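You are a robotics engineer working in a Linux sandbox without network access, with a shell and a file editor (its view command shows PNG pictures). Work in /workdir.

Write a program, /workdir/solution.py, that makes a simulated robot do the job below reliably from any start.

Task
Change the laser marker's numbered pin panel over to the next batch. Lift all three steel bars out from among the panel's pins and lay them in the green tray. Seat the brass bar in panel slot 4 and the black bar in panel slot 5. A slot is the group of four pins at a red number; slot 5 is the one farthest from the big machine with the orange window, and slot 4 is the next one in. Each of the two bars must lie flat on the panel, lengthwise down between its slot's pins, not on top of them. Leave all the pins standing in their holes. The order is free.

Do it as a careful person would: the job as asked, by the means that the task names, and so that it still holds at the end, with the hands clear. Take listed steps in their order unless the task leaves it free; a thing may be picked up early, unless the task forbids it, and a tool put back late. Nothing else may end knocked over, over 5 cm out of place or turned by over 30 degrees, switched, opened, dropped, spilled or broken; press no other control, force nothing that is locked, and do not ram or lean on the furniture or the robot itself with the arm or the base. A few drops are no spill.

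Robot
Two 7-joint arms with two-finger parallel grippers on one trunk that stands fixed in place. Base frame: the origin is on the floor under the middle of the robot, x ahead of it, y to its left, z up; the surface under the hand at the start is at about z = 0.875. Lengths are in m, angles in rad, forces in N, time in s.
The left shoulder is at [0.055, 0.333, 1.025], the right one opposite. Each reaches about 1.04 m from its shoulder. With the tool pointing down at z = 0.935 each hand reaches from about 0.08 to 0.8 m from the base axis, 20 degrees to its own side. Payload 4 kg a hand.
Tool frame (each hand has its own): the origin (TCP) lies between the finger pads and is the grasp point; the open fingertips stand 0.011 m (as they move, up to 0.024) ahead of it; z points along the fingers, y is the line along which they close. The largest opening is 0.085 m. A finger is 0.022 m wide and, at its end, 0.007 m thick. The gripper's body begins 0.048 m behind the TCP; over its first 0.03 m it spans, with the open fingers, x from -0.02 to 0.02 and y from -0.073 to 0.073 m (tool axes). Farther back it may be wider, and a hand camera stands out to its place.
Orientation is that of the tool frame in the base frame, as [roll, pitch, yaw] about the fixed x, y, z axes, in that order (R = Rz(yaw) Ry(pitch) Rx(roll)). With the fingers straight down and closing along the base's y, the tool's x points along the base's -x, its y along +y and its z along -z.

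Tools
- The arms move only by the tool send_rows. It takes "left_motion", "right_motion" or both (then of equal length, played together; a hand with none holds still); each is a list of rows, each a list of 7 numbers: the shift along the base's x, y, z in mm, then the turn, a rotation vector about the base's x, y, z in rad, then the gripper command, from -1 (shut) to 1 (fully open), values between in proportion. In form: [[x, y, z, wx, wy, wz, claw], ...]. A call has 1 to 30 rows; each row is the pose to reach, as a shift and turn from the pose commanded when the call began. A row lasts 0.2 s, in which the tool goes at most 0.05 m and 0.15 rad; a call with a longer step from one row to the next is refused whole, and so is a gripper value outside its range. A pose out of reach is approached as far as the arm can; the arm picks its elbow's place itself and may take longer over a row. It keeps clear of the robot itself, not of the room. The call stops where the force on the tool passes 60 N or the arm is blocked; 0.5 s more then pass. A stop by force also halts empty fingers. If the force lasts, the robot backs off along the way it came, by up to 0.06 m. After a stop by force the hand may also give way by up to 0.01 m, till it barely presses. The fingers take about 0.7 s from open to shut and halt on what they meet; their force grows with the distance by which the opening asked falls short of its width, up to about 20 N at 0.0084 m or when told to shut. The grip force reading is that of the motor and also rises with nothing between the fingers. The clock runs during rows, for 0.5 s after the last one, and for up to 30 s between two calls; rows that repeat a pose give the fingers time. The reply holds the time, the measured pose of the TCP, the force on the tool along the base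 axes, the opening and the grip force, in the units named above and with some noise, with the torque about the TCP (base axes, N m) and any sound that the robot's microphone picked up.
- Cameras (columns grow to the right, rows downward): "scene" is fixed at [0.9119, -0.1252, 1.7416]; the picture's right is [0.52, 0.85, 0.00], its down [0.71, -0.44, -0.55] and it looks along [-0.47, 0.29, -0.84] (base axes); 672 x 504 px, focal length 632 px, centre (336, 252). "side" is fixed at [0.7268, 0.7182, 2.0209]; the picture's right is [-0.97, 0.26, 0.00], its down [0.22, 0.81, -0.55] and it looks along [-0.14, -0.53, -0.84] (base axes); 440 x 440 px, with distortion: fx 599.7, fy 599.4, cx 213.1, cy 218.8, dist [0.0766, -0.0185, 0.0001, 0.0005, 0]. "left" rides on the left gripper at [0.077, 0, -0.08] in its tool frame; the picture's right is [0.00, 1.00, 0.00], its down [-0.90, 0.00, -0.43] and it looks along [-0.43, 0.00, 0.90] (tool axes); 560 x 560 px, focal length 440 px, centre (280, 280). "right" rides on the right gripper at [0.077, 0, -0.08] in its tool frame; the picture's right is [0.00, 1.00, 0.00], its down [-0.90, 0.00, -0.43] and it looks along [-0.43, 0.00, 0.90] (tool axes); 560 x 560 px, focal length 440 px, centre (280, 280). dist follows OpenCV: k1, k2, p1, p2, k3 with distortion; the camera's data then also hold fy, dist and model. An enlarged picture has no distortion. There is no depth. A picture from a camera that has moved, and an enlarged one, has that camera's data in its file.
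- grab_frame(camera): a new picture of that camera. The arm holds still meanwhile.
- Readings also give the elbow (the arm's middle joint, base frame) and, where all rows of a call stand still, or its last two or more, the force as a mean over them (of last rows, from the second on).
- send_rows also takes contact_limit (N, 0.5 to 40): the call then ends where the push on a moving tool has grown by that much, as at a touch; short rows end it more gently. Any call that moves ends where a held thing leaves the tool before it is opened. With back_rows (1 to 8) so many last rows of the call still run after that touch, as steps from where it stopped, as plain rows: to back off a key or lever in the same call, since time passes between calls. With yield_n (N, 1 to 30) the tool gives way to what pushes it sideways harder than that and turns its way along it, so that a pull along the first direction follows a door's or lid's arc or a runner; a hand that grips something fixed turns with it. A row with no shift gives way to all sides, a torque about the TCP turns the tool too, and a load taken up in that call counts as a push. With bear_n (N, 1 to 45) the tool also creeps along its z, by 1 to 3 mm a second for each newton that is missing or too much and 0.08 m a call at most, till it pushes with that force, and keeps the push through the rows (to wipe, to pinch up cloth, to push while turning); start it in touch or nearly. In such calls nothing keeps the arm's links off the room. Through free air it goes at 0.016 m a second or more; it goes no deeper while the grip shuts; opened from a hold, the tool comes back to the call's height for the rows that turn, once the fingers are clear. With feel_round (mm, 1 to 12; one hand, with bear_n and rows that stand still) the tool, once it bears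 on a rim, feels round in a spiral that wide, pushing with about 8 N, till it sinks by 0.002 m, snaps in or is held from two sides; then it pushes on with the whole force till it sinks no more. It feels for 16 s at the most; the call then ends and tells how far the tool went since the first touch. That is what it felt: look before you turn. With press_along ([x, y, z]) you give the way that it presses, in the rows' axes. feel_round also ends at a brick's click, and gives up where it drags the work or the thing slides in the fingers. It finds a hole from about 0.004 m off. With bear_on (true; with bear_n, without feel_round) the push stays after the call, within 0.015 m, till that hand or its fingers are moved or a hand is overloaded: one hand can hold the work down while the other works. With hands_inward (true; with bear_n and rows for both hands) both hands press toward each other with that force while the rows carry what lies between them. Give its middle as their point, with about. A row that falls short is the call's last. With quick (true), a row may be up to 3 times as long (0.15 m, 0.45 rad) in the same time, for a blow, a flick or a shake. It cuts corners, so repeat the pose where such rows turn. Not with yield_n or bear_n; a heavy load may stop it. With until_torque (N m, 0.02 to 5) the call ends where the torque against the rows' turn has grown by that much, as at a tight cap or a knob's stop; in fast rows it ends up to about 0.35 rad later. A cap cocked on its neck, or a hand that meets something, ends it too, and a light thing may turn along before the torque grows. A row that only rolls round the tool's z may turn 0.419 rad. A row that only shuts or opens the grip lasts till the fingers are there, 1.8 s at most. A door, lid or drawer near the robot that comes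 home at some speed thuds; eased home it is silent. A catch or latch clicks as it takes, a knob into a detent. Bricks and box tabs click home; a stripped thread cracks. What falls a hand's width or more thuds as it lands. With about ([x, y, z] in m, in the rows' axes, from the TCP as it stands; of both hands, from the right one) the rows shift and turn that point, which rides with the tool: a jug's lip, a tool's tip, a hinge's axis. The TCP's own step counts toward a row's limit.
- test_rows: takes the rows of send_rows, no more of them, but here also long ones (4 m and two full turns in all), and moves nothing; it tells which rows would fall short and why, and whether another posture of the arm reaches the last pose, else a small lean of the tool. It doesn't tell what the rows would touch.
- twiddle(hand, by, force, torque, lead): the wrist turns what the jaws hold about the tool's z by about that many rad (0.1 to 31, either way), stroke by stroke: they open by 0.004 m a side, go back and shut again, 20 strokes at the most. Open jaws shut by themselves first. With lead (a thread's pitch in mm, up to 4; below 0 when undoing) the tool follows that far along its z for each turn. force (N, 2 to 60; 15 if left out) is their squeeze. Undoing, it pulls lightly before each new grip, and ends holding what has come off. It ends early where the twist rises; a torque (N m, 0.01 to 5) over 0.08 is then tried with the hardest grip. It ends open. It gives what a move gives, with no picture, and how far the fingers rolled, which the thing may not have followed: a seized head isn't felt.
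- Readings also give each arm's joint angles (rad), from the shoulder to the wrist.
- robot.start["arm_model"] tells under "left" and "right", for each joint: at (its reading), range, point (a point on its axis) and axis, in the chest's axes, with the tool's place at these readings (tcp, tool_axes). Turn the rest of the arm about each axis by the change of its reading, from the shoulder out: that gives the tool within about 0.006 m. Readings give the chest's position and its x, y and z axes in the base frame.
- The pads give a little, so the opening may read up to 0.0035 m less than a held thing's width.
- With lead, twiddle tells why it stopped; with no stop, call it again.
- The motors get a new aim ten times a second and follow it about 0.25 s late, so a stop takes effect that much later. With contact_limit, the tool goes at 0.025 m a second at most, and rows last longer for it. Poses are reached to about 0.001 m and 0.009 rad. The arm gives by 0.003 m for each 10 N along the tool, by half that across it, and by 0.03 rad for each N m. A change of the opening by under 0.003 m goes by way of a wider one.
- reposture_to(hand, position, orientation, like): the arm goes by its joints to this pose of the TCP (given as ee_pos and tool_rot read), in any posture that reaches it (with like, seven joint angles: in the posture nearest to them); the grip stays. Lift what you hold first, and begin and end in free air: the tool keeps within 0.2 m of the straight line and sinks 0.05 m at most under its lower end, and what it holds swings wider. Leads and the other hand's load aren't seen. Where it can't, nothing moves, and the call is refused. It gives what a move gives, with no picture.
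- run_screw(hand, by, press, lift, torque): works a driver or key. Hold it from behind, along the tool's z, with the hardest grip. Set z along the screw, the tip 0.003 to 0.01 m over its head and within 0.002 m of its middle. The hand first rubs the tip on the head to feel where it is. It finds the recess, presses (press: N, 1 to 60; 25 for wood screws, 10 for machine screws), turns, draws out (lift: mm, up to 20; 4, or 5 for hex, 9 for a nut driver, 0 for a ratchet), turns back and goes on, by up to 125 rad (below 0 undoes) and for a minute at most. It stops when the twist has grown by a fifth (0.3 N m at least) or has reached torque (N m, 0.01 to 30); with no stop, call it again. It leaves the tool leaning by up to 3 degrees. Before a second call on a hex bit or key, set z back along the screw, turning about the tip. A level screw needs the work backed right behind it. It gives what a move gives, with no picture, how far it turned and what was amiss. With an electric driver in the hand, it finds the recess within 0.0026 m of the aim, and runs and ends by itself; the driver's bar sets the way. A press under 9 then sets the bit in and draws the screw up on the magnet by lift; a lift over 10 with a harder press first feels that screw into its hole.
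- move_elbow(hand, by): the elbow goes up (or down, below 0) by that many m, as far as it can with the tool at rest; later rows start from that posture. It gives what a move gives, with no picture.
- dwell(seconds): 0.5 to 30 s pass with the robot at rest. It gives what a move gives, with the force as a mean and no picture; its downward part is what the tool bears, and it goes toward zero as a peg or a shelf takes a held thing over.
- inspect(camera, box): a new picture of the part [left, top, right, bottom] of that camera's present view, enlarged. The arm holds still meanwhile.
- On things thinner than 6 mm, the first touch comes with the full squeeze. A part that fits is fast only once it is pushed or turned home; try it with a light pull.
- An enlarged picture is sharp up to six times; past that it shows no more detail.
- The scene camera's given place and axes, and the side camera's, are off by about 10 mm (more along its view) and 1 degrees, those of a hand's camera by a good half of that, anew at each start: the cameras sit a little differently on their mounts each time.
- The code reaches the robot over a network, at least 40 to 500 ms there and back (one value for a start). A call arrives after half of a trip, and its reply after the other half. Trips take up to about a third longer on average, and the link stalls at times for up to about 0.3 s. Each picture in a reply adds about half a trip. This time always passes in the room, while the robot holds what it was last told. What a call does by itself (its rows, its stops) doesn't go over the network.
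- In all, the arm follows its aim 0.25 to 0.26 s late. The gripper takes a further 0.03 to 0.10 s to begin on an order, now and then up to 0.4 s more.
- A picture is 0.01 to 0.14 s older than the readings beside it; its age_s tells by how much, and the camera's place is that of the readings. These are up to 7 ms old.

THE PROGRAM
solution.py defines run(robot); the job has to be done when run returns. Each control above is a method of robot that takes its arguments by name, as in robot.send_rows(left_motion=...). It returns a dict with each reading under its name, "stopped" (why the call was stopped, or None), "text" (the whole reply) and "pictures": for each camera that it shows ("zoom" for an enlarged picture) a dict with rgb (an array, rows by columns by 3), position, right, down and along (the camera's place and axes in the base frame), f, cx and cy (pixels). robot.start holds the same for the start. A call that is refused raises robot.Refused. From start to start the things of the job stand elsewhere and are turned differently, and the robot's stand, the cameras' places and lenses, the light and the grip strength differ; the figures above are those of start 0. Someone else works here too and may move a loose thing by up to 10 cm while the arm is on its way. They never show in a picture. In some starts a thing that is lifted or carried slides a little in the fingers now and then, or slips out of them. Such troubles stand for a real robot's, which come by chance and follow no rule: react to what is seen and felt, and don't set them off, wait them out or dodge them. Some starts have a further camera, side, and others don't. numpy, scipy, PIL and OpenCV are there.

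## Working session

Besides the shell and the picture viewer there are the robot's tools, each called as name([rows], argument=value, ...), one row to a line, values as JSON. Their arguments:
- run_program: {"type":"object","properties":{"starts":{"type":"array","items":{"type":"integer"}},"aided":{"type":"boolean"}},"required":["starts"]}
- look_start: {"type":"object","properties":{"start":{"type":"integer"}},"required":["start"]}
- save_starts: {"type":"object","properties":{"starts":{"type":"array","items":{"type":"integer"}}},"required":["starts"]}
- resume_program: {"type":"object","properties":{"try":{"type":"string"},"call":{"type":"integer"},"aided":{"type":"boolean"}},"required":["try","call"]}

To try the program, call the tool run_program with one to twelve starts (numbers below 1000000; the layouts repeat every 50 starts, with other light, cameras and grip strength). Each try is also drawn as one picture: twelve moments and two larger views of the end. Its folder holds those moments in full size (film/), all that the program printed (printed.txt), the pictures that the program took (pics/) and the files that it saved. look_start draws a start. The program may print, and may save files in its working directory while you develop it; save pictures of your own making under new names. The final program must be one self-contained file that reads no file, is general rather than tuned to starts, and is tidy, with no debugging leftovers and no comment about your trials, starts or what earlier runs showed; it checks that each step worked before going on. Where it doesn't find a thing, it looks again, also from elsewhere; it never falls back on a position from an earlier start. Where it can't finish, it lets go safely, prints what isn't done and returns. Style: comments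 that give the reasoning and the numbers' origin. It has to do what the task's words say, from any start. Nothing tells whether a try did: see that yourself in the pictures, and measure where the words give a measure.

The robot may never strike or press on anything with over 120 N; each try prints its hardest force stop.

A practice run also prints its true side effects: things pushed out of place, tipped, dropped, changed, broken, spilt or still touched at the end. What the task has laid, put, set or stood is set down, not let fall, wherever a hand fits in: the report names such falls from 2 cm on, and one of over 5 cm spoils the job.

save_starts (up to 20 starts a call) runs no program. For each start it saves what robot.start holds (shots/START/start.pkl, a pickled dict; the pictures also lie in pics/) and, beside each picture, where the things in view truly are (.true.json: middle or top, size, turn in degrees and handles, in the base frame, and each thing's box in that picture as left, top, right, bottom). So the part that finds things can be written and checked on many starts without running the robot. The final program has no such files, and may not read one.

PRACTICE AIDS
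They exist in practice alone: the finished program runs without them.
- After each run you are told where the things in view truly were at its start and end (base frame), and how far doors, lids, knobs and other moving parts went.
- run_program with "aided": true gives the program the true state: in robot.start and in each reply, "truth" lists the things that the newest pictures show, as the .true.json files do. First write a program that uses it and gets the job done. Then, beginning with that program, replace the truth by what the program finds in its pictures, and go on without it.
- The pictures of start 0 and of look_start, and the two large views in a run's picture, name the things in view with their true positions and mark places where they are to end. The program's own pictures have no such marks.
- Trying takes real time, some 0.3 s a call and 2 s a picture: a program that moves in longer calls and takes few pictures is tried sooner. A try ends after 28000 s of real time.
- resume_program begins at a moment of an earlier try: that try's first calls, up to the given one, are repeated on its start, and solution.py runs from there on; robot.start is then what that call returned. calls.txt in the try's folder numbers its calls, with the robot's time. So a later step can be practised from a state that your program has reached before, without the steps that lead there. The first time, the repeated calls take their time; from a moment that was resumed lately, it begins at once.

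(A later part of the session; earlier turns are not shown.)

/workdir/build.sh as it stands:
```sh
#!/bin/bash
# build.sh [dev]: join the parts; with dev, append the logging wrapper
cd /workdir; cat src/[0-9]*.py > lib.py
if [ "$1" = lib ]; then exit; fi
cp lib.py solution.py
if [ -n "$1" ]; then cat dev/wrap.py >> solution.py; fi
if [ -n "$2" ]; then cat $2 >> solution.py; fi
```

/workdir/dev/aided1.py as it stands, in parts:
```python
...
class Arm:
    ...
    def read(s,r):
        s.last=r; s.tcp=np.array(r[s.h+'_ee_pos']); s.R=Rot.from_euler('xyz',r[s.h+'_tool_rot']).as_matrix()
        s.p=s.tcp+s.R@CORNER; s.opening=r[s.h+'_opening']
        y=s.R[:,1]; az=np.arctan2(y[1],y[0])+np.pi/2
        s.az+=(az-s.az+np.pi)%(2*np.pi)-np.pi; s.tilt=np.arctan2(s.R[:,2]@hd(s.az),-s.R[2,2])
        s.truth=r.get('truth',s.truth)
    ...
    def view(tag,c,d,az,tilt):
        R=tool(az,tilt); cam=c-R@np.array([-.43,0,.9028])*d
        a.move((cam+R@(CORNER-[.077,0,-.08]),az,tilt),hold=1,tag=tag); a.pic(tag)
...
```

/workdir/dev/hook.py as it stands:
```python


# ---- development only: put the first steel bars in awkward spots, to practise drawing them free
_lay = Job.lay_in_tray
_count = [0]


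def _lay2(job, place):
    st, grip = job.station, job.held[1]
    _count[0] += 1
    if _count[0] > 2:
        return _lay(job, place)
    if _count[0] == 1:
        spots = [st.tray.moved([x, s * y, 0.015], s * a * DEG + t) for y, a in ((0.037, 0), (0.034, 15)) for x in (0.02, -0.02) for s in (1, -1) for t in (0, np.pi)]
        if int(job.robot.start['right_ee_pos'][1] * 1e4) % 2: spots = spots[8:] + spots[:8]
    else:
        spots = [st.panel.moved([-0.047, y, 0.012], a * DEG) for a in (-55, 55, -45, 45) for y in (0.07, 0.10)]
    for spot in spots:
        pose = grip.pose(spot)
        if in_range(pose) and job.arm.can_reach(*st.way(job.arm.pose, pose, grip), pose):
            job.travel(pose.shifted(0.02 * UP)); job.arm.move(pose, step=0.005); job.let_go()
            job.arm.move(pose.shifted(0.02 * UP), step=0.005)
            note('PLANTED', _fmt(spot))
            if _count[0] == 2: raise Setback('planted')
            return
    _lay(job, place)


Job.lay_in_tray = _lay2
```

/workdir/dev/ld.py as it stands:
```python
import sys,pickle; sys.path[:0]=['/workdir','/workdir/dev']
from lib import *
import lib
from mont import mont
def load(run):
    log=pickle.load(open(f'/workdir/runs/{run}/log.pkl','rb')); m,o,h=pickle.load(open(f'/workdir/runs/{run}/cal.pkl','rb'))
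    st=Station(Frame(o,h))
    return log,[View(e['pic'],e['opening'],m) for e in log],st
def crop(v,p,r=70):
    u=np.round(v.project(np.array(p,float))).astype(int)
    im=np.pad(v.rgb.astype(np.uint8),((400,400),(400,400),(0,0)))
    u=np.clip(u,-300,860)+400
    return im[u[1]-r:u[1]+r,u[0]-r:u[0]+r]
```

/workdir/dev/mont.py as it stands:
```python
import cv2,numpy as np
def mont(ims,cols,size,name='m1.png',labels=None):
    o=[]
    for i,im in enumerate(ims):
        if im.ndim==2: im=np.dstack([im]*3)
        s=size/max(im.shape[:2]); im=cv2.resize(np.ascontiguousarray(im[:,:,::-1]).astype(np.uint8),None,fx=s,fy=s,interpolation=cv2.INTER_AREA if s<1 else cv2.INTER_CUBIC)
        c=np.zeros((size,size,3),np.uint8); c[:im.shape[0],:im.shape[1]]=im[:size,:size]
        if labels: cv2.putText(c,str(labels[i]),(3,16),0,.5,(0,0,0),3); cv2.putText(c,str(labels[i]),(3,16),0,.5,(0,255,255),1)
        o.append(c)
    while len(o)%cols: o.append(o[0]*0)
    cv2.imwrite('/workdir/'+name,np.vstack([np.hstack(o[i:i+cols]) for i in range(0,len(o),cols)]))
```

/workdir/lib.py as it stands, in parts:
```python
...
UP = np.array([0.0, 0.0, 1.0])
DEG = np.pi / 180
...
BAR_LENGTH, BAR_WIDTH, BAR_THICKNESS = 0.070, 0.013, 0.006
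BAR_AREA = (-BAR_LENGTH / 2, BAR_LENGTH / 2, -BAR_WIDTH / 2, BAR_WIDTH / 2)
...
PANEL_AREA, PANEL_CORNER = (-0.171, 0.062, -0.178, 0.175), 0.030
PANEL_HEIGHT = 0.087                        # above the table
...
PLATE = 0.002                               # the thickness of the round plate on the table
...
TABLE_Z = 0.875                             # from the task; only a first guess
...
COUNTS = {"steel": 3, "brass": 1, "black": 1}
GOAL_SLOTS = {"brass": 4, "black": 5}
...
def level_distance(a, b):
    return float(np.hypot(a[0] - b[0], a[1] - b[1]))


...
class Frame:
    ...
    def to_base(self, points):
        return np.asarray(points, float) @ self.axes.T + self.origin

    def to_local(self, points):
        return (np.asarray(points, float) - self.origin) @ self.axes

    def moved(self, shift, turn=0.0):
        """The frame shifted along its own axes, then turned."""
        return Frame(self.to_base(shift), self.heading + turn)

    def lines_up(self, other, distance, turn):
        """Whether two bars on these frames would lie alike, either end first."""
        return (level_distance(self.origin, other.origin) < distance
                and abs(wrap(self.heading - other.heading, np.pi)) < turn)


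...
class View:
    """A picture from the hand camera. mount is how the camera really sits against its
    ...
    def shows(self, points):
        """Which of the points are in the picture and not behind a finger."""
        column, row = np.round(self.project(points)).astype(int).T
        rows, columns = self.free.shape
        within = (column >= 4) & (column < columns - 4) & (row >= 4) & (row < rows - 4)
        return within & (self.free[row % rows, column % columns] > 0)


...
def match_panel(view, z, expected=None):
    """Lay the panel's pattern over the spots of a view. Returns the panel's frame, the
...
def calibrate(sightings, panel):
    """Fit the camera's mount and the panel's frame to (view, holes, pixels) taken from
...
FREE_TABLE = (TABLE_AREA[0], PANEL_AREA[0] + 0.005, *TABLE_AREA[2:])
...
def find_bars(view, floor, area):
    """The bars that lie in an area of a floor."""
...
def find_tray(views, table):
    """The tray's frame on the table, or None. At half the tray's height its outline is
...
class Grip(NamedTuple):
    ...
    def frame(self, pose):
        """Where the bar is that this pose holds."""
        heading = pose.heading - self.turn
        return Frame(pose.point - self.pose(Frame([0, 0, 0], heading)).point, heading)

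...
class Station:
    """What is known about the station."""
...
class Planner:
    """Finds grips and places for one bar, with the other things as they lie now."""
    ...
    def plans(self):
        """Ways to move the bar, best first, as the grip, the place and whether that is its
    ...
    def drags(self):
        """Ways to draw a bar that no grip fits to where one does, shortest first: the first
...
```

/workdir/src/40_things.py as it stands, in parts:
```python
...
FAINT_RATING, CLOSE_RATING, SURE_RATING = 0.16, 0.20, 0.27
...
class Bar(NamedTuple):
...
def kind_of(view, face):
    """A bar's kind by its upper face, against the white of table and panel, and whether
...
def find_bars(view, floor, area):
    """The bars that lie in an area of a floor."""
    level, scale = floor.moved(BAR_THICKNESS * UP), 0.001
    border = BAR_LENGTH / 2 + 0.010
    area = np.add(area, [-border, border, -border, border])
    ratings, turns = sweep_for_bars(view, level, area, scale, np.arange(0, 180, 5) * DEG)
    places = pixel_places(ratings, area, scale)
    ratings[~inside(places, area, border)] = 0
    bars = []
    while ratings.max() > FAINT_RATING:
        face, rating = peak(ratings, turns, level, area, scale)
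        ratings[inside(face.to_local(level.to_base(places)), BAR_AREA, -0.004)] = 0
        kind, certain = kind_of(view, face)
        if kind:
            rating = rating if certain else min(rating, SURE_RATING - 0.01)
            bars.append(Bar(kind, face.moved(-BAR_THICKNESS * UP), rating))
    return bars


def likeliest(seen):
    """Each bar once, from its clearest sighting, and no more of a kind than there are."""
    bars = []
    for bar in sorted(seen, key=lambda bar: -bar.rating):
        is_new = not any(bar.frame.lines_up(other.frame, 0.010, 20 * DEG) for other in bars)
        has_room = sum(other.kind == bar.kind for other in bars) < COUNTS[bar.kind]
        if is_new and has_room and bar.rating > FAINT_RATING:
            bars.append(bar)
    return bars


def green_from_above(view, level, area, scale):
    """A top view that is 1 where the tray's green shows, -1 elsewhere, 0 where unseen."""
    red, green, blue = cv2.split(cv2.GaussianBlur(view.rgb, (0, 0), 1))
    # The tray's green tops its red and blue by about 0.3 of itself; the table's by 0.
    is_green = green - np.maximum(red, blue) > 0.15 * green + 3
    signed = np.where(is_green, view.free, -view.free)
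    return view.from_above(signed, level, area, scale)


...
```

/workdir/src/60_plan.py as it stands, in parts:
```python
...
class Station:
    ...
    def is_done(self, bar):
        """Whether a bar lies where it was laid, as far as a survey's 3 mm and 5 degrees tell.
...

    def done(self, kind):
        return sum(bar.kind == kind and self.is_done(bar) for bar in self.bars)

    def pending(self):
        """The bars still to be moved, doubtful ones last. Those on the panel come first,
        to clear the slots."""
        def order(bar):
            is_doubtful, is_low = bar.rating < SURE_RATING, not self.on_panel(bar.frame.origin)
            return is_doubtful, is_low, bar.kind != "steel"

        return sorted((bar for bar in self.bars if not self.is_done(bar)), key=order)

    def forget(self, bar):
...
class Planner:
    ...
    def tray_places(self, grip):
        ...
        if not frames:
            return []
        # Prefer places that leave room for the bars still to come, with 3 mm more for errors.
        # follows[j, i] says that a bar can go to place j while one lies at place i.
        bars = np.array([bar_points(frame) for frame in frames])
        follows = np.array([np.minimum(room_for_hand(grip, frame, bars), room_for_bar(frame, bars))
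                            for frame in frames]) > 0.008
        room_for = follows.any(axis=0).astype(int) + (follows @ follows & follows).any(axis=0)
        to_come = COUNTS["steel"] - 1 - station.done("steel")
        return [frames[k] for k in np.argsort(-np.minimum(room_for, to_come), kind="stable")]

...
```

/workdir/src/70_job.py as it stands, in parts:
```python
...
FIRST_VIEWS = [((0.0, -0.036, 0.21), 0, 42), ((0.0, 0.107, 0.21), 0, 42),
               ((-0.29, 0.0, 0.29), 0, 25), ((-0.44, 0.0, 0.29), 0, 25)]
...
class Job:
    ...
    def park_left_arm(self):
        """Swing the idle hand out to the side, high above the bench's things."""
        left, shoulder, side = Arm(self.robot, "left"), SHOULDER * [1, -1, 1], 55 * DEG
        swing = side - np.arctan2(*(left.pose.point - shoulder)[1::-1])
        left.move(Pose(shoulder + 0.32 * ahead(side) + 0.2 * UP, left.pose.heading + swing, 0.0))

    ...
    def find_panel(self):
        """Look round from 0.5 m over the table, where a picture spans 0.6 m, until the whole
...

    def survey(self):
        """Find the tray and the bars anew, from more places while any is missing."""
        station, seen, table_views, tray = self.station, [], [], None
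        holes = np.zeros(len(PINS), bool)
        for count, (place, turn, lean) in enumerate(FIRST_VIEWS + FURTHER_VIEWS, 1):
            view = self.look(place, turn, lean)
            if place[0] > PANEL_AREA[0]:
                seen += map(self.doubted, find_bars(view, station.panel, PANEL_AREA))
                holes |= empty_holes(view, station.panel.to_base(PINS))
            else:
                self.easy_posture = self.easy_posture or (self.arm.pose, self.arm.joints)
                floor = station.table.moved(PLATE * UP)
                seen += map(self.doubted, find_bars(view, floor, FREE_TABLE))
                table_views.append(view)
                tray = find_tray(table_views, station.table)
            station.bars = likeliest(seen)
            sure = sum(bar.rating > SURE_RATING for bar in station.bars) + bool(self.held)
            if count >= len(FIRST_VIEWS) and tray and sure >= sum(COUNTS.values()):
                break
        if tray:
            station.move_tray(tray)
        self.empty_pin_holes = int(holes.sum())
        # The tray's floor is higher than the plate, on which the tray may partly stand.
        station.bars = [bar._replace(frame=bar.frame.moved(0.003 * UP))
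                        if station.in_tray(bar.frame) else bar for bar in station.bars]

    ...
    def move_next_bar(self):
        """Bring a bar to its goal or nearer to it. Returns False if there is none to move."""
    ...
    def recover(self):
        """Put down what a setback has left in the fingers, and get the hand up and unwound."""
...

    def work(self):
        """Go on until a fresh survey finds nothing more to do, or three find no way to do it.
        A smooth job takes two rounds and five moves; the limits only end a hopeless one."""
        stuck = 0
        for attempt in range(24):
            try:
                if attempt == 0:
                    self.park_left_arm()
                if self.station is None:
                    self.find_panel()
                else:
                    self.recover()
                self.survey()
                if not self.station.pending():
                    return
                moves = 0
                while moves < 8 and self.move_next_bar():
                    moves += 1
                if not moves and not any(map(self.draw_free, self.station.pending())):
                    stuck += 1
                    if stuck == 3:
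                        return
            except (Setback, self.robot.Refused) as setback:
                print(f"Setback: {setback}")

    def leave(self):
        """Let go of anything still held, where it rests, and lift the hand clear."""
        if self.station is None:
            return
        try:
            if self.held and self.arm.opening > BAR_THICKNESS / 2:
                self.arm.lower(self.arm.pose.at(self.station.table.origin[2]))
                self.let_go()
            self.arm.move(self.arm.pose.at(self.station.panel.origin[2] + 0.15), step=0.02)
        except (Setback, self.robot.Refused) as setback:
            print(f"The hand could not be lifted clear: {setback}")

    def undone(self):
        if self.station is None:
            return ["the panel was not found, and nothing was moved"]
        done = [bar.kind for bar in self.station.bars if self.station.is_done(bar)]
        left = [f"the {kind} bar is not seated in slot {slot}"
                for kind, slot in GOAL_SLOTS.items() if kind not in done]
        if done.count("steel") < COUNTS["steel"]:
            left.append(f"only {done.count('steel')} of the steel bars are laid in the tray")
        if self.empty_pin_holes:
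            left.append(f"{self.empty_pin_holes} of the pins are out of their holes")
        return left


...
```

```bash
cd /workdir && cat > dev/ld2.py <<'EOF'
"""Load the views of a run made with the clean program, and redo its calibration."""
import sys,json,glob,os; sys.path[:0]=['/workdir','/workdir/dev']
from lib import *
import lib
from mont import mont
from ld import crop
from PIL import Image
def pic(run,n):
    p=json.load(open(f'/workdir/runs/{run}/pics/{n:03d}_right.json')); p['rgb']=np.array(Image.open(f'/workdir/runs/{run}/pics/{n:03d}_right.png').convert('RGB')); return p
def load2(run):
    ns=sorted(int(os.path.basename(f)[:3]) for f in glob.glob(f'/workdir/runs/{run}/pics/*_right.png'))[1:]
    k=0
    while True:
        v=View(pic(run,ns[k]),0.085,np.zeros(6)); m=match_panel(v,TABLE_Z+PANEL_HEIGHT); k+=1
        if m: break
    rough=m[0]; s=[(v,*m[1:])]
    for n in ns[k:k+5]:
        v=View(pic(run,n),0.085,np.zeros(6)); m=match_panel(v,rough.origin[2],rough)
        if m: s.append((v,*m[1:]))
    mount,panel,err=calibrate(s,rough)
    return ns,mount,Station(panel)
EOF
cat > dev/c1.py <<'EOF'
from ld2 import *
run='017_start32'
ns,m,st=load2(run)
print(st.panel.origin,st.panel.heading/DEG)
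ims=[];lab=[]
for n in [n for n in ns if 74<=n<=94 or n>=160]:
    v=View(pic(run,n),0.085,m)
    pl=st.panel.to_local(v.place)
    if pl[0]>PANEL_AREA[0]: bars=find_bars(v,st.panel,PANEL_AREA); ims.append(crop(v,[0.81,0.06,0.965],110)); lab.append(n)
    else: bars=find_bars(v,st.table.moved(PLATE*UP),FREE_TABLE)
    print(n,pl.round(2),[(b.kind,b.frame.origin[:2].round(3).tolist(),round(b.frame.heading/DEG),round(b.rating,2)) for b in bars])
mont(ims,4,320,labels=lab)
EOF
cd dev && python c1.py
```

```text
[0.77363883 0.12542497 0.96218249] 45.02913682527132
74 [-0.   -0.03  0.22] [('steel', [0.773, 0.125], 45, 0.36), ('steel', [0.811, 0.06], 220, 0.24)]
76 [-0.01  0.11  0.22] []
79 [-0.29  0.01  0.3 ] [('black', [0.582, -0.042], 105, 0.47), ('steel', [0.455, -0.089], 150, 0.46), ('brass', [0.51, 0.013], 45, 0.43)]
81 [-0.44  0.    0.29] [('brass', [0.509, 0.012], 45, 0.5), ('black', [0.581, -0.044], 105, 0.26), ('steel', [0.456, -0.089], 150, 0.46)]
84 [-0.34  0.11  0.19] [('black', [0.582, -0.042], 105, 0.54), ('brass', [0.509, 0.014], 45, 0.53), ('steel', [0.456, -0.089], 150, 0.47), ('steel', [0.569, -0.042], 105, 0.16)]
86 [-0.34  0.    0.19] [('steel', [0.456, -0.088], 150, 0.53), ('black', [0.582, -0.042], 105, 0.51), ('brass', [0.509, 0.012], 45, 0.5), ('steel', [0.571, -0.044], 105, 0.18)]
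89 [-0.34 -0.1   0.19] [('black', [0.583, -0.044], 105, 0.54), ('black', [0.565, -0.39], 45, 0.2), ('black', [0.765, -0.201], 45, 0.19)]
91 [-0.25  0.11  0.19] [('black', [0.582, -0.041], 105, 0.52), ('steel', [0.456, -0.091], 150, 0.48), ('brass', [0.509, 0.013], 45, 0.47)]
94 [-0.25  0.    0.19] [('black', [0.583, -0.042], 105, 0.51), ('brass', [0.511, 0.014], 45, 0.48), ('steel', [0.465, -0.096], 150, 0.31)]
160 [-0.   -0.03  0.22] [('steel', [0.811, 0.06], 220, 0.23)]
162 [-0.    0.11  0.22] [('black', [0.671, 0.226], 45, 0.49), ('brass', [0.723, 0.177], 45, 0.45)]
164 [-0.29  0.    0.3 ] [('steel', [0.392, -0.192], 135, 0.46), ('steel', [0.455, -0.09], 150, 0.45)]
167 [-0.44  0.01  0.3 ] [('steel', [0.456, -0.088], 150, 0.45), ('steel', [0.392, -0.192], 135, 0.45)]
169 [-0.34  0.12  0.19] [('steel', [0.456, -0.09], 150, 0.5), ('steel', [0.392, -0.193], 135, 0.46)]
171 [-0.34  0.    0.19] [('steel', [0.455, -0.089], 150, 0.52), ('steel', [0.391, -0.192], 135, 0.49)]
173 [-0.34 -0.11  0.19] [('black', [0.566, -0.392], 45, 0.21)]
176 [-0.25  0.11  0.19] [('steel', [0.456, -0.091], 150, 0.49)]
178 [-0.25  0.    0.19] [('steel', [0.465, -0.097], 150, 0.31)]
181 [-0.   -0.03  0.22] [('steel', [0.811, 0.06], 220, 0.24)]
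184 [-0.    0.11  0.22] [('black', [0.671, 0.226], 45, 0.48), ('brass', [0.723, 0.177], 45, 0.4)]
186 [-0.29  0.    0.3 ] [('steel', [0.391, -0.192], 135, 0.5), ('steel', [0.454, -0.09], 150, 0.47)]
188 [-0.44  0.01  0.3 ] [('steel', [0.392, -0.192], 135, 0.47), ('steel', [0.456, -0.088], 150, 0.46)]
190 [-0.34  0.11  0.19] [('steel', [0.456, -0.09], 150, 0.48), ('steel', [0.392, -0.193], 135, 0.47)]
193 [-0.34  0.01  0.19] [('steel', [0.456, -0.088], 150, 0.53), ('steel', [0.391, -0.192], 135, 0.5)]
195 [-0.34 -0.11  0.19] []
197 [-0.25  0.11  0.19] [('steel', [0.456, -0.091], 150, 0.48)]
199 [-0.25  0.01  0.19] [('steel', [0.465, -0.096], 150, 0.3)]
203 [-0.01 -0.03  0.22] [('steel', [0.811, 0.06], 220, 0.23)]
205 [-0.    0.11  0.22] [('black', [0.671, 0.226], 45, 0.5), ('brass', [0.723, 0.177], 45, 0.43)]
207 [-0.29  0.    0.3 ] [('steel', [0.391, -0.192], 135, 0.46), ('steel', [0.454, -0.09], 150, 0.45)]
209 [-0.44  0.    0.3 ] [('steel', [0.456, -0.088], 150, 0.48), ('steel', [0.392, -0.192], 135, 0.46)]
212 [-0.34  0.12  0.19] [('steel', [0.456, -0.089], 150, 0.47), ('steel', [0.392, -0.193], 135, 0.44)]
214 [-0.34  0.    0.19] [('steel', [0.456, -0.088], 150, 0.53), ('steel', [0.391, -0.192], 135, 0.5)]
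216 [-0.34 -0.11  0.19] []
218 [-0.25  0.11  0.19] [('steel', [0.456, -0.091], 150, 0.49)]
221 [-0.25  0.    0.19] [('steel', [0.465, -0.097], 150, 0.3)]
```

```bash
cd /workdir && cat > dev/c2.py <<'EOF'
from ld2 import *
run='017_start32'
ns,m,st=load2(run)
ims=[]
for n in (178,160):
    v=View(pic(run,n),0.085,m); im=v.rgb.copy(); im[v.free==0]*=[1,.6,.6]; ims.append(im)
v=View(pic(run,160),0.085,m); ims.append(crop(v,[0.81,0.06,0.965],110))
mont(ims,3,520)
views=[View(pic(run,n),0.085,m) for n in (164,167)]
st.tray=find_tray(views,st.table)
b=find_bars(v,st.panel,PANEL_AREA)[0]
st.bars=[b]+[x._replace(frame=x.frame.moved(.003*UP)) for x in find_bars(views[0],st.table.moved(PLATE*UP),FREE_TABLE)]
st.laid=[x.frame for x in st.bars[1:]]
for p in itertools.islice(Planner(st,b).plans(),5): print(p[0],p[1].origin.round(3),p[2])
print(list(itertools.islice(Planner(st,b).drags(),2)))
EOF
cd dev && python c2.py
```

```text
Grip(turn=3.141592653589793, along=-0.016, lean=0.8028514559173916, width=0.013, opening=0.028) [ 0.416 -0.153  0.88 ] True
Grip(turn=3.141592653589793, along=-0.016, lean=0.8028514559173916, width=0.013, opening=0.028) [ 0.424 -0.14   0.88 ] True
Grip(turn=3.141592653589793, along=-0.016, lean=0.8726646259971648, width=0.013, opening=0.028) [ 0.416 -0.153  0.88 ] True
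Grip(turn=3.141592653589793, along=-0.016, lean=0.8726646259971648, width=0.013, opening=0.028) [ 0.424 -0.14   0.88 ] True
Grip(turn=3.141592653589793, along=-0.016, lean=0.8028514559173916, width=0.013, opening=0.018) [ 0.416 -0.153  0.88 ] True
[(Pose(point=array([0.81114892, 0.05968311, 0.96818249]), heading=0.4363323129985824, lean=0.8028514559173916), Pose(point=array([0.83558545, 0.05080301, 0.96818249]), heading=0.4363323129985824, lean=0.8028514559173916)), (Pose(point=array([0.81114892, 0.05968311, 0.96818249]), heading=0.4363323129985824, lean=0.8028514559173916), Pose(point=array([0.83558545, 0.05080301, 0.96818249]), heading=0.4363323129985824, lean=0.8028514559173916))]
```

View /workdir/m1.png

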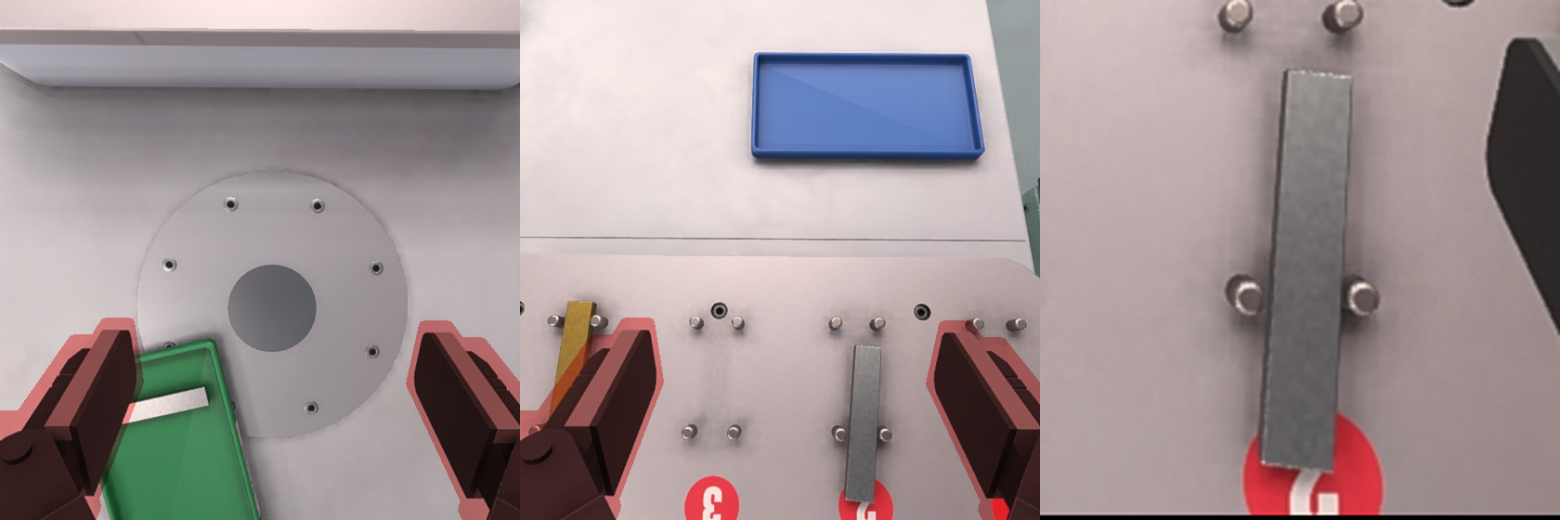

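```bash
cd /workdir && cp -r src dev/src_v3 && python - <<'EOF'
import re
p='src/40_things.py'; s=open(p).read()
old='''        kind, certain = kind_of(view, face)
        if kind:
            rating = rating if certain else min(rating, SURE_RATING - 0.01)
            bars.append(Bar(kind, face.moved(-BAR_THICKNESS * UP), rating))
'''
new='''        # With an end behind a finger or past the picture's edge, the middle is only a guess.
        if not view.shows(face.to_base([[x, 0, 0] for x in BAR_AREA[:2]])).all():
            rating /= 2
        kind, certain = kind_of(view, face)
        if kind:
            rating = rating if certain else min(rating, SURE_RATING - 0.01)
            bars.append(Bar(kind, face.moved(-BAR_THICKNESS * UP), rating))
'''
assert old in s; s=s.replace(old,new)
old=s[s.index('def likeliest(seen):'):s.index('def green_from_above')]
new='''def likeliest(seen, extra):
    """Each bar once, from its clearest sighting, and of each kind at most extra more than
    there are. Two bars can't lie in each other: such sightings are of the same one."""
    def is_same(frame, other):
        along, across, _ = np.abs(other.to_local(frame.origin))
        return across < 0.010 and along < 0.050 and frame.lines_up(other, BAR_LENGTH, 20 * DEG)

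    bars = []
    for bar in sorted(seen, key=lambda bar: -bar.rating):
        is_new = not any(is_same(bar.frame, other.frame) for other in bars)
        has_room = sum(other.kind == bar.kind for other in bars) < COUNTS[bar.kind] + extra
        if is_new and has_room and bar.rating > FAINT_RATING:
            bars.append(bar)
    return bars


'''
s=s.replace(old,new); open(p,'w').write(s)

p='src/60_plan.py'; s=open(p).read()
old='''    def done(self, kind):
        return sum(bar.kind == kind and self.is_done(bar) for bar in self.bars)
'''
new='''    def missing(self, kind):
        """How many bars of a kind are not in their goal yet."""
        return COUNTS[kind] - sum(bar.kind == kind and self.is_done(bar) for bar in self.bars)
'''
assert old in s; s=s.replace(old,new)
old='''        return sorted((bar for bar in self.bars if not self.is_done(bar)), key=order)
'''
new='''        bars = [bar for bar in self.bars if self.missing(bar.kind) and not self.is_done(bar)]
        return sorted(bars, key=order)
'''
assert old in s; s=s.replace(old,new)
old='''        to_come = COUNTS["steel"] - 1 - station.done("steel")
'''
new='''        to_come = station.missing("steel") - 1
'''
assert old in s; s=s.replace(old,new); open(p,'w').write(s)

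p='src/70_job.py'; s=open(p).read()
old='''    def survey(self):
        """Find the tray and the bars anew, from more places while any is missing."""
'''
new='''    def survey(self, extra=0):
        """Find the tray and the bars anew, from more places while any is missing. With extra,
        look from all places and keep so many more sightings of each kind."""
'''
assert old in s; s=s.replace(old,new)
old='''            station.bars = likeliest(seen)
            sure = sum(bar.rating > SURE_RATING for bar in station.bars) + bool(self.held)
            if count >= len(FIRST_VIEWS) and tray and sure >= sum(COUNTS.values()):
                break
'''
new='''            station.bars = likeliest(seen, extra)
            sure = sum(bar.rating > SURE_RATING for bar in station.bars) + bool(self.held)
            if count >= len(FIRST_VIEWS) and tray and sure >= sum(COUNTS.values()) and not extra:
                break
'''
assert old in s; s=s.replace(old,new)
old=s[s.index('    def work(self):'):s.index('    def leave(self):')]
new='''    def work(self):
        """Go on until a fresh survey finds all bars in their goals, or three in a row find no
        way there. A smooth job takes two rounds and five moves; the limits end a hopeless one."""
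        stuck = 0
        for attempt in range(24):
            try:
                if attempt == 0:
                    self.park_left_arm()
                if self.station is None:
                    self.find_panel()
                else:
                    self.recover()
                # Where nothing could be moved, a false sighting may have ousted a faint real one.
                self.survey(extra=stuck)
                if not any(map(self.station.missing, COUNTS)):
                    return
                moves = 0
                while moves < 8 and self.move_next_bar():
                    moves += 1
                has_acted = moves or any(map(self.draw_free, self.station.pending()))
                stuck = 0 if has_acted else stuck + 1
                if stuck == 3:
                    return
            except (Setback, self.robot.Refused) as setback:
                print(f"Setback: {setback}")

'''
s=s.replace(old,new)
old=s[s.index('        done = [bar.kind for bar in self.station.bars'):s.index('        if self.empty_pin_holes:')]
new='''        missing = self.station.missing
        left = [f"the {kind} bar is not seated in slot {slot}"
                for kind, slot in GOAL_SLOTS.items() if missing(kind)]
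        if missing("steel"):
            left.append(f"{missing('steel')} of the steel bars could not be laid in the tray")
'''
s=s.replace(old,new)
open(p,'w').write(s)
EOF
grep -n "done(" src/*.py dev/wrap.py dev/hook.py dev/inject.py; cat dev/wrap.py; ./build.sh lib; ls runs
```

```text
src/60_plan.py:132:    def is_done(self, bar):
src/60_plan.py:143:        return COUNTS[kind] - sum(bar.kind == kind and self.is_done(bar) for bar in self.bars)
src/60_plan.py:152:        bars = [bar for bar in self.bars if self.missing(bar.kind) and not self.is_done(bar)]
src/70_job.py:391:    def undone(self):
src/70_job.py:410:    undone = job.undone()
dev/inject.py:53:        if not hit or not st.is_done(hit[0]):


# ---- development wrapper (not part of the final program)
import pickle as _pickle
_run = run
INJECT = None
JOB = []
_init = Job.__init__
Job.__init__ = lambda j, r: (JOB.append(j), _init(j, r))[1]


class _Spy:
    def __init__(s, robot):
        s._r = robot; s.log = []; s.last = robot.start; s.truth = robot.start.get('truth'); s.lines = []; s.n = 0
        s.start = robot.start; s.Refused = robot.Refused

    def __getattr__(s, name):
        f = getattr(s._r, name)

        def call(**k):
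            r = (INJECT(s, f, k) if INJECT and name == 'send_rows' else f(**k)); s.n += 1
            if 'right_ee_pos' in r: s.last = r
            s.truth = r.get('truth', s.truth)
            for p in r.get('pictures', {}).values():
                s.log.append(dict(pic=p, truth=s.truth, opening=s.last['right_opening'], n=s.n, time=s.last['time'],
                                  tcp=s.last['right_ee_pos'], rot=s.last['right_tool_rot']))
            l = s.last
            if name in ('grab_frame', 'inspect'):
                s.lines.append(f"{s.n} pic {len(s.log) - 1}")
            elif name == 'test_rows':
                s.lines.append(f"{s.n} test " + r['text'][:400].replace('\n', ' '))
            else:
                R = Rotation.from_euler('xyz', l['right_tool_rot']).as_matrix(); p = l['right_ee_pos'] + R @ CORNER
                h = np.arctan2(R[1, 1], R[0, 1]) + np.pi / 2
                s.lines.append(f"{s.n} {l['time']:.1f} {name[:4]}{len(k.get('right_motion', []))} {np.round(p, 4).tolist()} h{wrap(h) / DEG:.1f} l{np.arccos(-R[2, 2]) / DEG:.1f} op{l['right_opening']} g{l['right_gripper_force']} F{l['right_wrist_force']} j{np.round(l['right_joint angles'], 1).tolist()} "
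                               + (l['stopped'] or '')[:110] + ' '.join(q + str(v)[:150] for q, v in l.items() if 'reach' in q or 'hear' in q))
            return r
        return call


def note(*a):
    SPY.lines.append('# ' + ' '.join(str(x) for x in a))


def _fmt(v):
    if isinstance(v, Frame): return f"F({np.round(v.origin, 4).tolist()},{v.heading / DEG:.1f})"
    if isinstance(v, Bar): return f"{v.kind}{_fmt(v.frame)}r{v.rating:.2f}"
    if isinstance(v, Grip): return f"G(t{v.turn / DEG:.0f} a{v.along} l{v.lean / DEG:.0f} o{v.opening})"
    if isinstance(v, Pose): return f"P({np.round(v.point, 4).tolist()},{v.heading / DEG:.1f},{v.lean / DEG:.0f})"
    if isinstance(v, View): return 'V'
    if isinstance(v, float): return f"{v:.4f}"
    if isinstance(v, (list, tuple)): return '[' + ' '.join(_fmt(x) for x in v) + ']'
    if isinstance(v, np.ndarray): return str(np.round(v, 4).tolist()) if v.size < 7 else f"arr{v.shape}"
    return str(v)[:40]


def _trace(owner, name, after=None):
    f = owner[name] if isinstance(owner, dict) else getattr(owner, name)

    def g(*a, **k):
        try:
            r = f(*a, **k)
        except Exception as e:
            note(name, 'RAISED', repr(e)[:120]); raise
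        note(name, _fmt(a if isinstance(owner, dict) else a[1:]) if after is None else after(a[0]), '->', _fmt(r))
        return r
    if isinstance(owner, dict): owner[name] = g
    else: setattr(owner, name, g)


for _n in ('choose_plan', 'pick', 'let_go', 'aim_at_slot', 'see_lying', 'set_aside', 'draw_free'): _trace(Job, _n)
_trace(Job, 'survey', lambda j: 'tray ' + _fmt(j.station.tray) + _fmt(j.station.bars) + f' pending {len(j.station.pending())}')
_trace(Job, 'find_panel', lambda j: (_pickle.dump((j.mount, j.station.panel.origin, j.station.panel.heading), open('cal.pkl', 'wb')), _fmt([j.mount, j.station.panel]))[1])
_trace(Arm, 'lower')
_trace(globals(), 'measure_bar')


def run(robot):
    global SPY
    SPY = _Spy(robot)
    try:
        _run(SPY)
    finally:
        open('trace.txt', 'w').write('\n'.join(SPY.lines) + '\n')
        _pickle.dump(SPY.log, open('log.pkl', 'wb'))
003_start0
004_start0
005_start0
005_start20
005_start26
006_start11
007_start1
007_start10
007_start14
007_start19
007_start22
007_start26
007_start29
007_start4
008_start0
008_start1
008_start4
009_start10
009_start11
009_start14
009_start19
009_start20
009_start22
009_start26
009_start29
010_start0
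010_start14
010_start2
010_start20
010_start26
010_start5
011_start14
011_start19
011_start2
011_start20
011_start26
011_start5
012_start12
012_start16
012_start23
012_start26
012_start3
012_start7
013_start16
014_start23
015_start3
015_start6
015_start8
015_start9
016_start29
016_start6
017_start30
017_start31
017_start32
017_start33
017_start34
```

```bash
cd /workdir && cat > dev/c3.py <<'EOF'
from ld import *
import glob,os
from multiprocessing import Pool
def one(run):
    try: log,views,st=load(run)
    except Exception as e: return []
    out=[]
    for k,(e,v) in enumerate(zip(log,views)):
        if e['opening']<0.08 or not e['truth'] or k<6: continue
        pl=st.panel.to_local(v.place)
        if pl[0]>PANEL_AREA[0]: bars=find_bars(v,st.panel,PANEL_AREA)
        else: bars=find_bars(v,st.table.moved(PLATE*UP),FREE_TABLE)
        T=[t for t in e['truth'] if t['name'].endswith('bar') ] if isinstance(e['truth'],list) else []
        for b in bars:
            whole=v.shows(b.frame.moved(BAR_THICKNESS*UP).to_base([[x,0,0] for x in BAR_AREA[:2]])).all()
            d=min([level_distance(b.frame.origin,t['middle']) for t in T]+[9])
            out.append((run,k,b.kind,round(b.rating,2),bool(whole),round(d,3),pl.round(2).tolist(),b.frame.origin.round(3).tolist()))
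    return out
if __name__=='__main__':
    runs=[os.path.basename(os.path.dirname(f)) for f in sorted(glob.glob('/workdir/runs/01[1256]*/log.pkl'))]
    log,_,_=load(runs[0]); print(log[8]['truth'][:2])
    with Pool(os.cpu_count()) as p: r=sum(p.map(one,runs),[])
    pickle.dump(r,open('/workdir/dev/c3.pkl','wb'))
    import collections
    print(len(r))
    for w in (True,False):
        for lo,hi in ((0,.005),(.005,.04),(.04,99)):
            x=[q[3] for q in r if q[4]==w and lo<=q[5]<hi]
            print('whole',w,'dist',lo,hi,len(x),np.percentile(x,[0,10,50,90,100]) if x else '')
EOF
nproc; cd dev && time python c3.py
```

```text
2
[{'name': 'steel bar', 'centre': [0.725, 0.179, 0.965], 'size': [0.013, 0.07, 0.006], 'yaw': 135.0, 'tilt': 0, 'foot_top_z': [0.962, 0.968]}, {'name': 'done tray', 'top': [0.65, -0.185, 0.88], 'size': [0.182, 0.092], 'yaw': -33.0}]multiprocessing.pool.RemoteTraceback: 
"""
Traceback (most recent call last):
  File "/workdir/dev/c3.py", line 16, in one
    d=min([level_distance(b.frame.origin,t['middle']) for t in T]+[9])
                                         ~^^^^^^^^^^
KeyError: 'middle'
"""

The above exception was the direct cause of the following exception:

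Traceback (most recent call last):
  File "/workdir/dev/c3.py", line 22, in <module>
    with Pool(os.cpu_count()) as p: r=sum(p.map(one,runs),[])
                                          ~~~~~^^^^^^^^^^
KeyError: 'middle'

real	0m10.129s
user	0m13.462s
sys	0m3.814s
```

```bash
cd /workdir/dev && sed -i "s/t\['middle'\]/t['centre']/" c3.py && time python c3.py
```

```text
[{'name': 'steel bar', 'centre': [0.725, 0.179, 0.965], 'size': [0.013, 0.07, 0.006], 'yaw': 135.0, 'tilt': 0, 'foot_top_z': [0.962, 0.968]}, {'name': 'done tray', 'top': [0.65, -0.185, 0.88], 'size': [0.182, 0.092], 'yaw': -33.0}]
Still running in the background as job /tmp/bash_jobs.1000/67cfb48e6d09 (pid 5370).
```

```bash
cat /tmp/bash_jobs.1000/67cfb48e6d09/stdout /tmp/bash_jobs.1000/67cfb48e6d09/stderr; ps aux | grep c3.py | head; free -m
```

```text
[{'name': 'steel bar', 'centre': [0.725, 0.179, 0.965], 'size': [0.013, 0.07, 0.006], 'yaw': 135.0, 'tilt': 0, 'foot_top_z': [0.962, 0.968]}, {'name': 'done tray', 'top': [0.65, -0.185, 0.88], 'size': [0.182, 0.092], 'yaw': -33.0}]
agent     5690  0.0  0.0   4320  2640 ?        S    03:15   0:00 grep c3.py
               total        used        free      shared  buff/cache   available
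Mem:            3987        1203        2725          13         282        2783
Swap:              0           0           0
```

```bash
cat /tmp/bash_jobs.1000/67cfb48e6d09/stdout; cd /workdir/dev; python - <<'EOF'
import pickle
r=pickle.load(open('c3.pkl','rb'))
print('whole ghosts > .24')
for q in r:
    if q[4] and q[5]>=.005 and q[3]>.24: print(q)
print('partial true in first views')
import collections
print(collections.Counter(tuple(q[6]) for q in r if not q[4] and q[5]<.005).most_common(12))
EOF
```

```text
[{'name': 'steel bar', 'centre': [0.725, 0.179, 0.965], 'size': [0.013, 0.07, 0.006], 'yaw': 135.0, 'tilt': 0, 'foot_top_z': [0.962, 0.968]}, {'name': 'done tray', 'top': [0.65, -0.185, 0.88], 'size': [0.182, 0.092], 'yaw': -33.0}]
2545
whole True dist 0 0.005 1870 [0.17 0.3  0.45 0.52 0.6 ]
whole True dist 0.005 0.04 97 [0.16  0.16  0.18  0.234 0.36 ]
whole True dist 0.04 99 285 [0.16 0.16 0.17 0.2  0.23]
whole False dist 0 0.005 138 [0.08  0.1   0.155 0.21  0.26 ]
whole False dist 0.005 0.04 48 [0.08 0.08 0.1  0.14 0.18]
whole False dist 0.04 99 107 [0.08 0.08 0.09 0.1  0.13]
whole ghosts > .24
('011_start19', 40, 'steel', 0.3, True, 0.006, [-0.4, -0.1, 0.17], [0.594, -0.104, 0.877])
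('011_start19', 55, 'steel', 0.27, True, 0.006, [-0.4, -0.1, 0.17], [0.594, -0.104, 0.877])
('011_start19', 79, 'steel', 0.28, True, 0.006, [-0.4, -0.1, 0.17], [0.594, -0.104, 0.877])
('011_start26', 15, 'steel', 0.25, True, 0.007, [-0.16, -0.0, 0.3], [0.732, 0.227, 0.962])
('012_start23', 86, 'steel', 0.34, True, 0.005, [-0.29, -0.0, 0.28], [0.598, -0.032, 0.877])
('015_start8', 43, 'black', 0.36, True, 0.007, [-0.34, 0.11, 0.18], [0.592, 0.028, 0.878])
('016_start6', 71, 'steel', 0.26, True, 0.008, [-0.44, -0.01, 0.29], [0.541, 0.002, 0.877])
partial true in first views
[((-0.4, 0.1, 0.18), 18), ((-0.44, -0.0, 0.28), 17), ((-0.29, -0.0, 0.29), 12), ((-0.34, 0.0, 0.18), 9), ((-0.4, 0.1, 0.17), 8), ((-0.31, -0.0, 0.18), 8), ((-0.31, -0.0, 0.17), 7), ((-0.34, -0.11, 0.18), 5), ((-0.23, 0.1, 0.17), 4), ((-0.44, 0.0, 0.29), 4), ((-0.44, 0.01, 0.29), 4), ((-0.44, -0.01, 0.29), 3)]
```

```bash
cd /workdir && ./build.sh dev && python -c "import ast;ast.parse(open('solution.py').read())"
```

```text
(no output)
```

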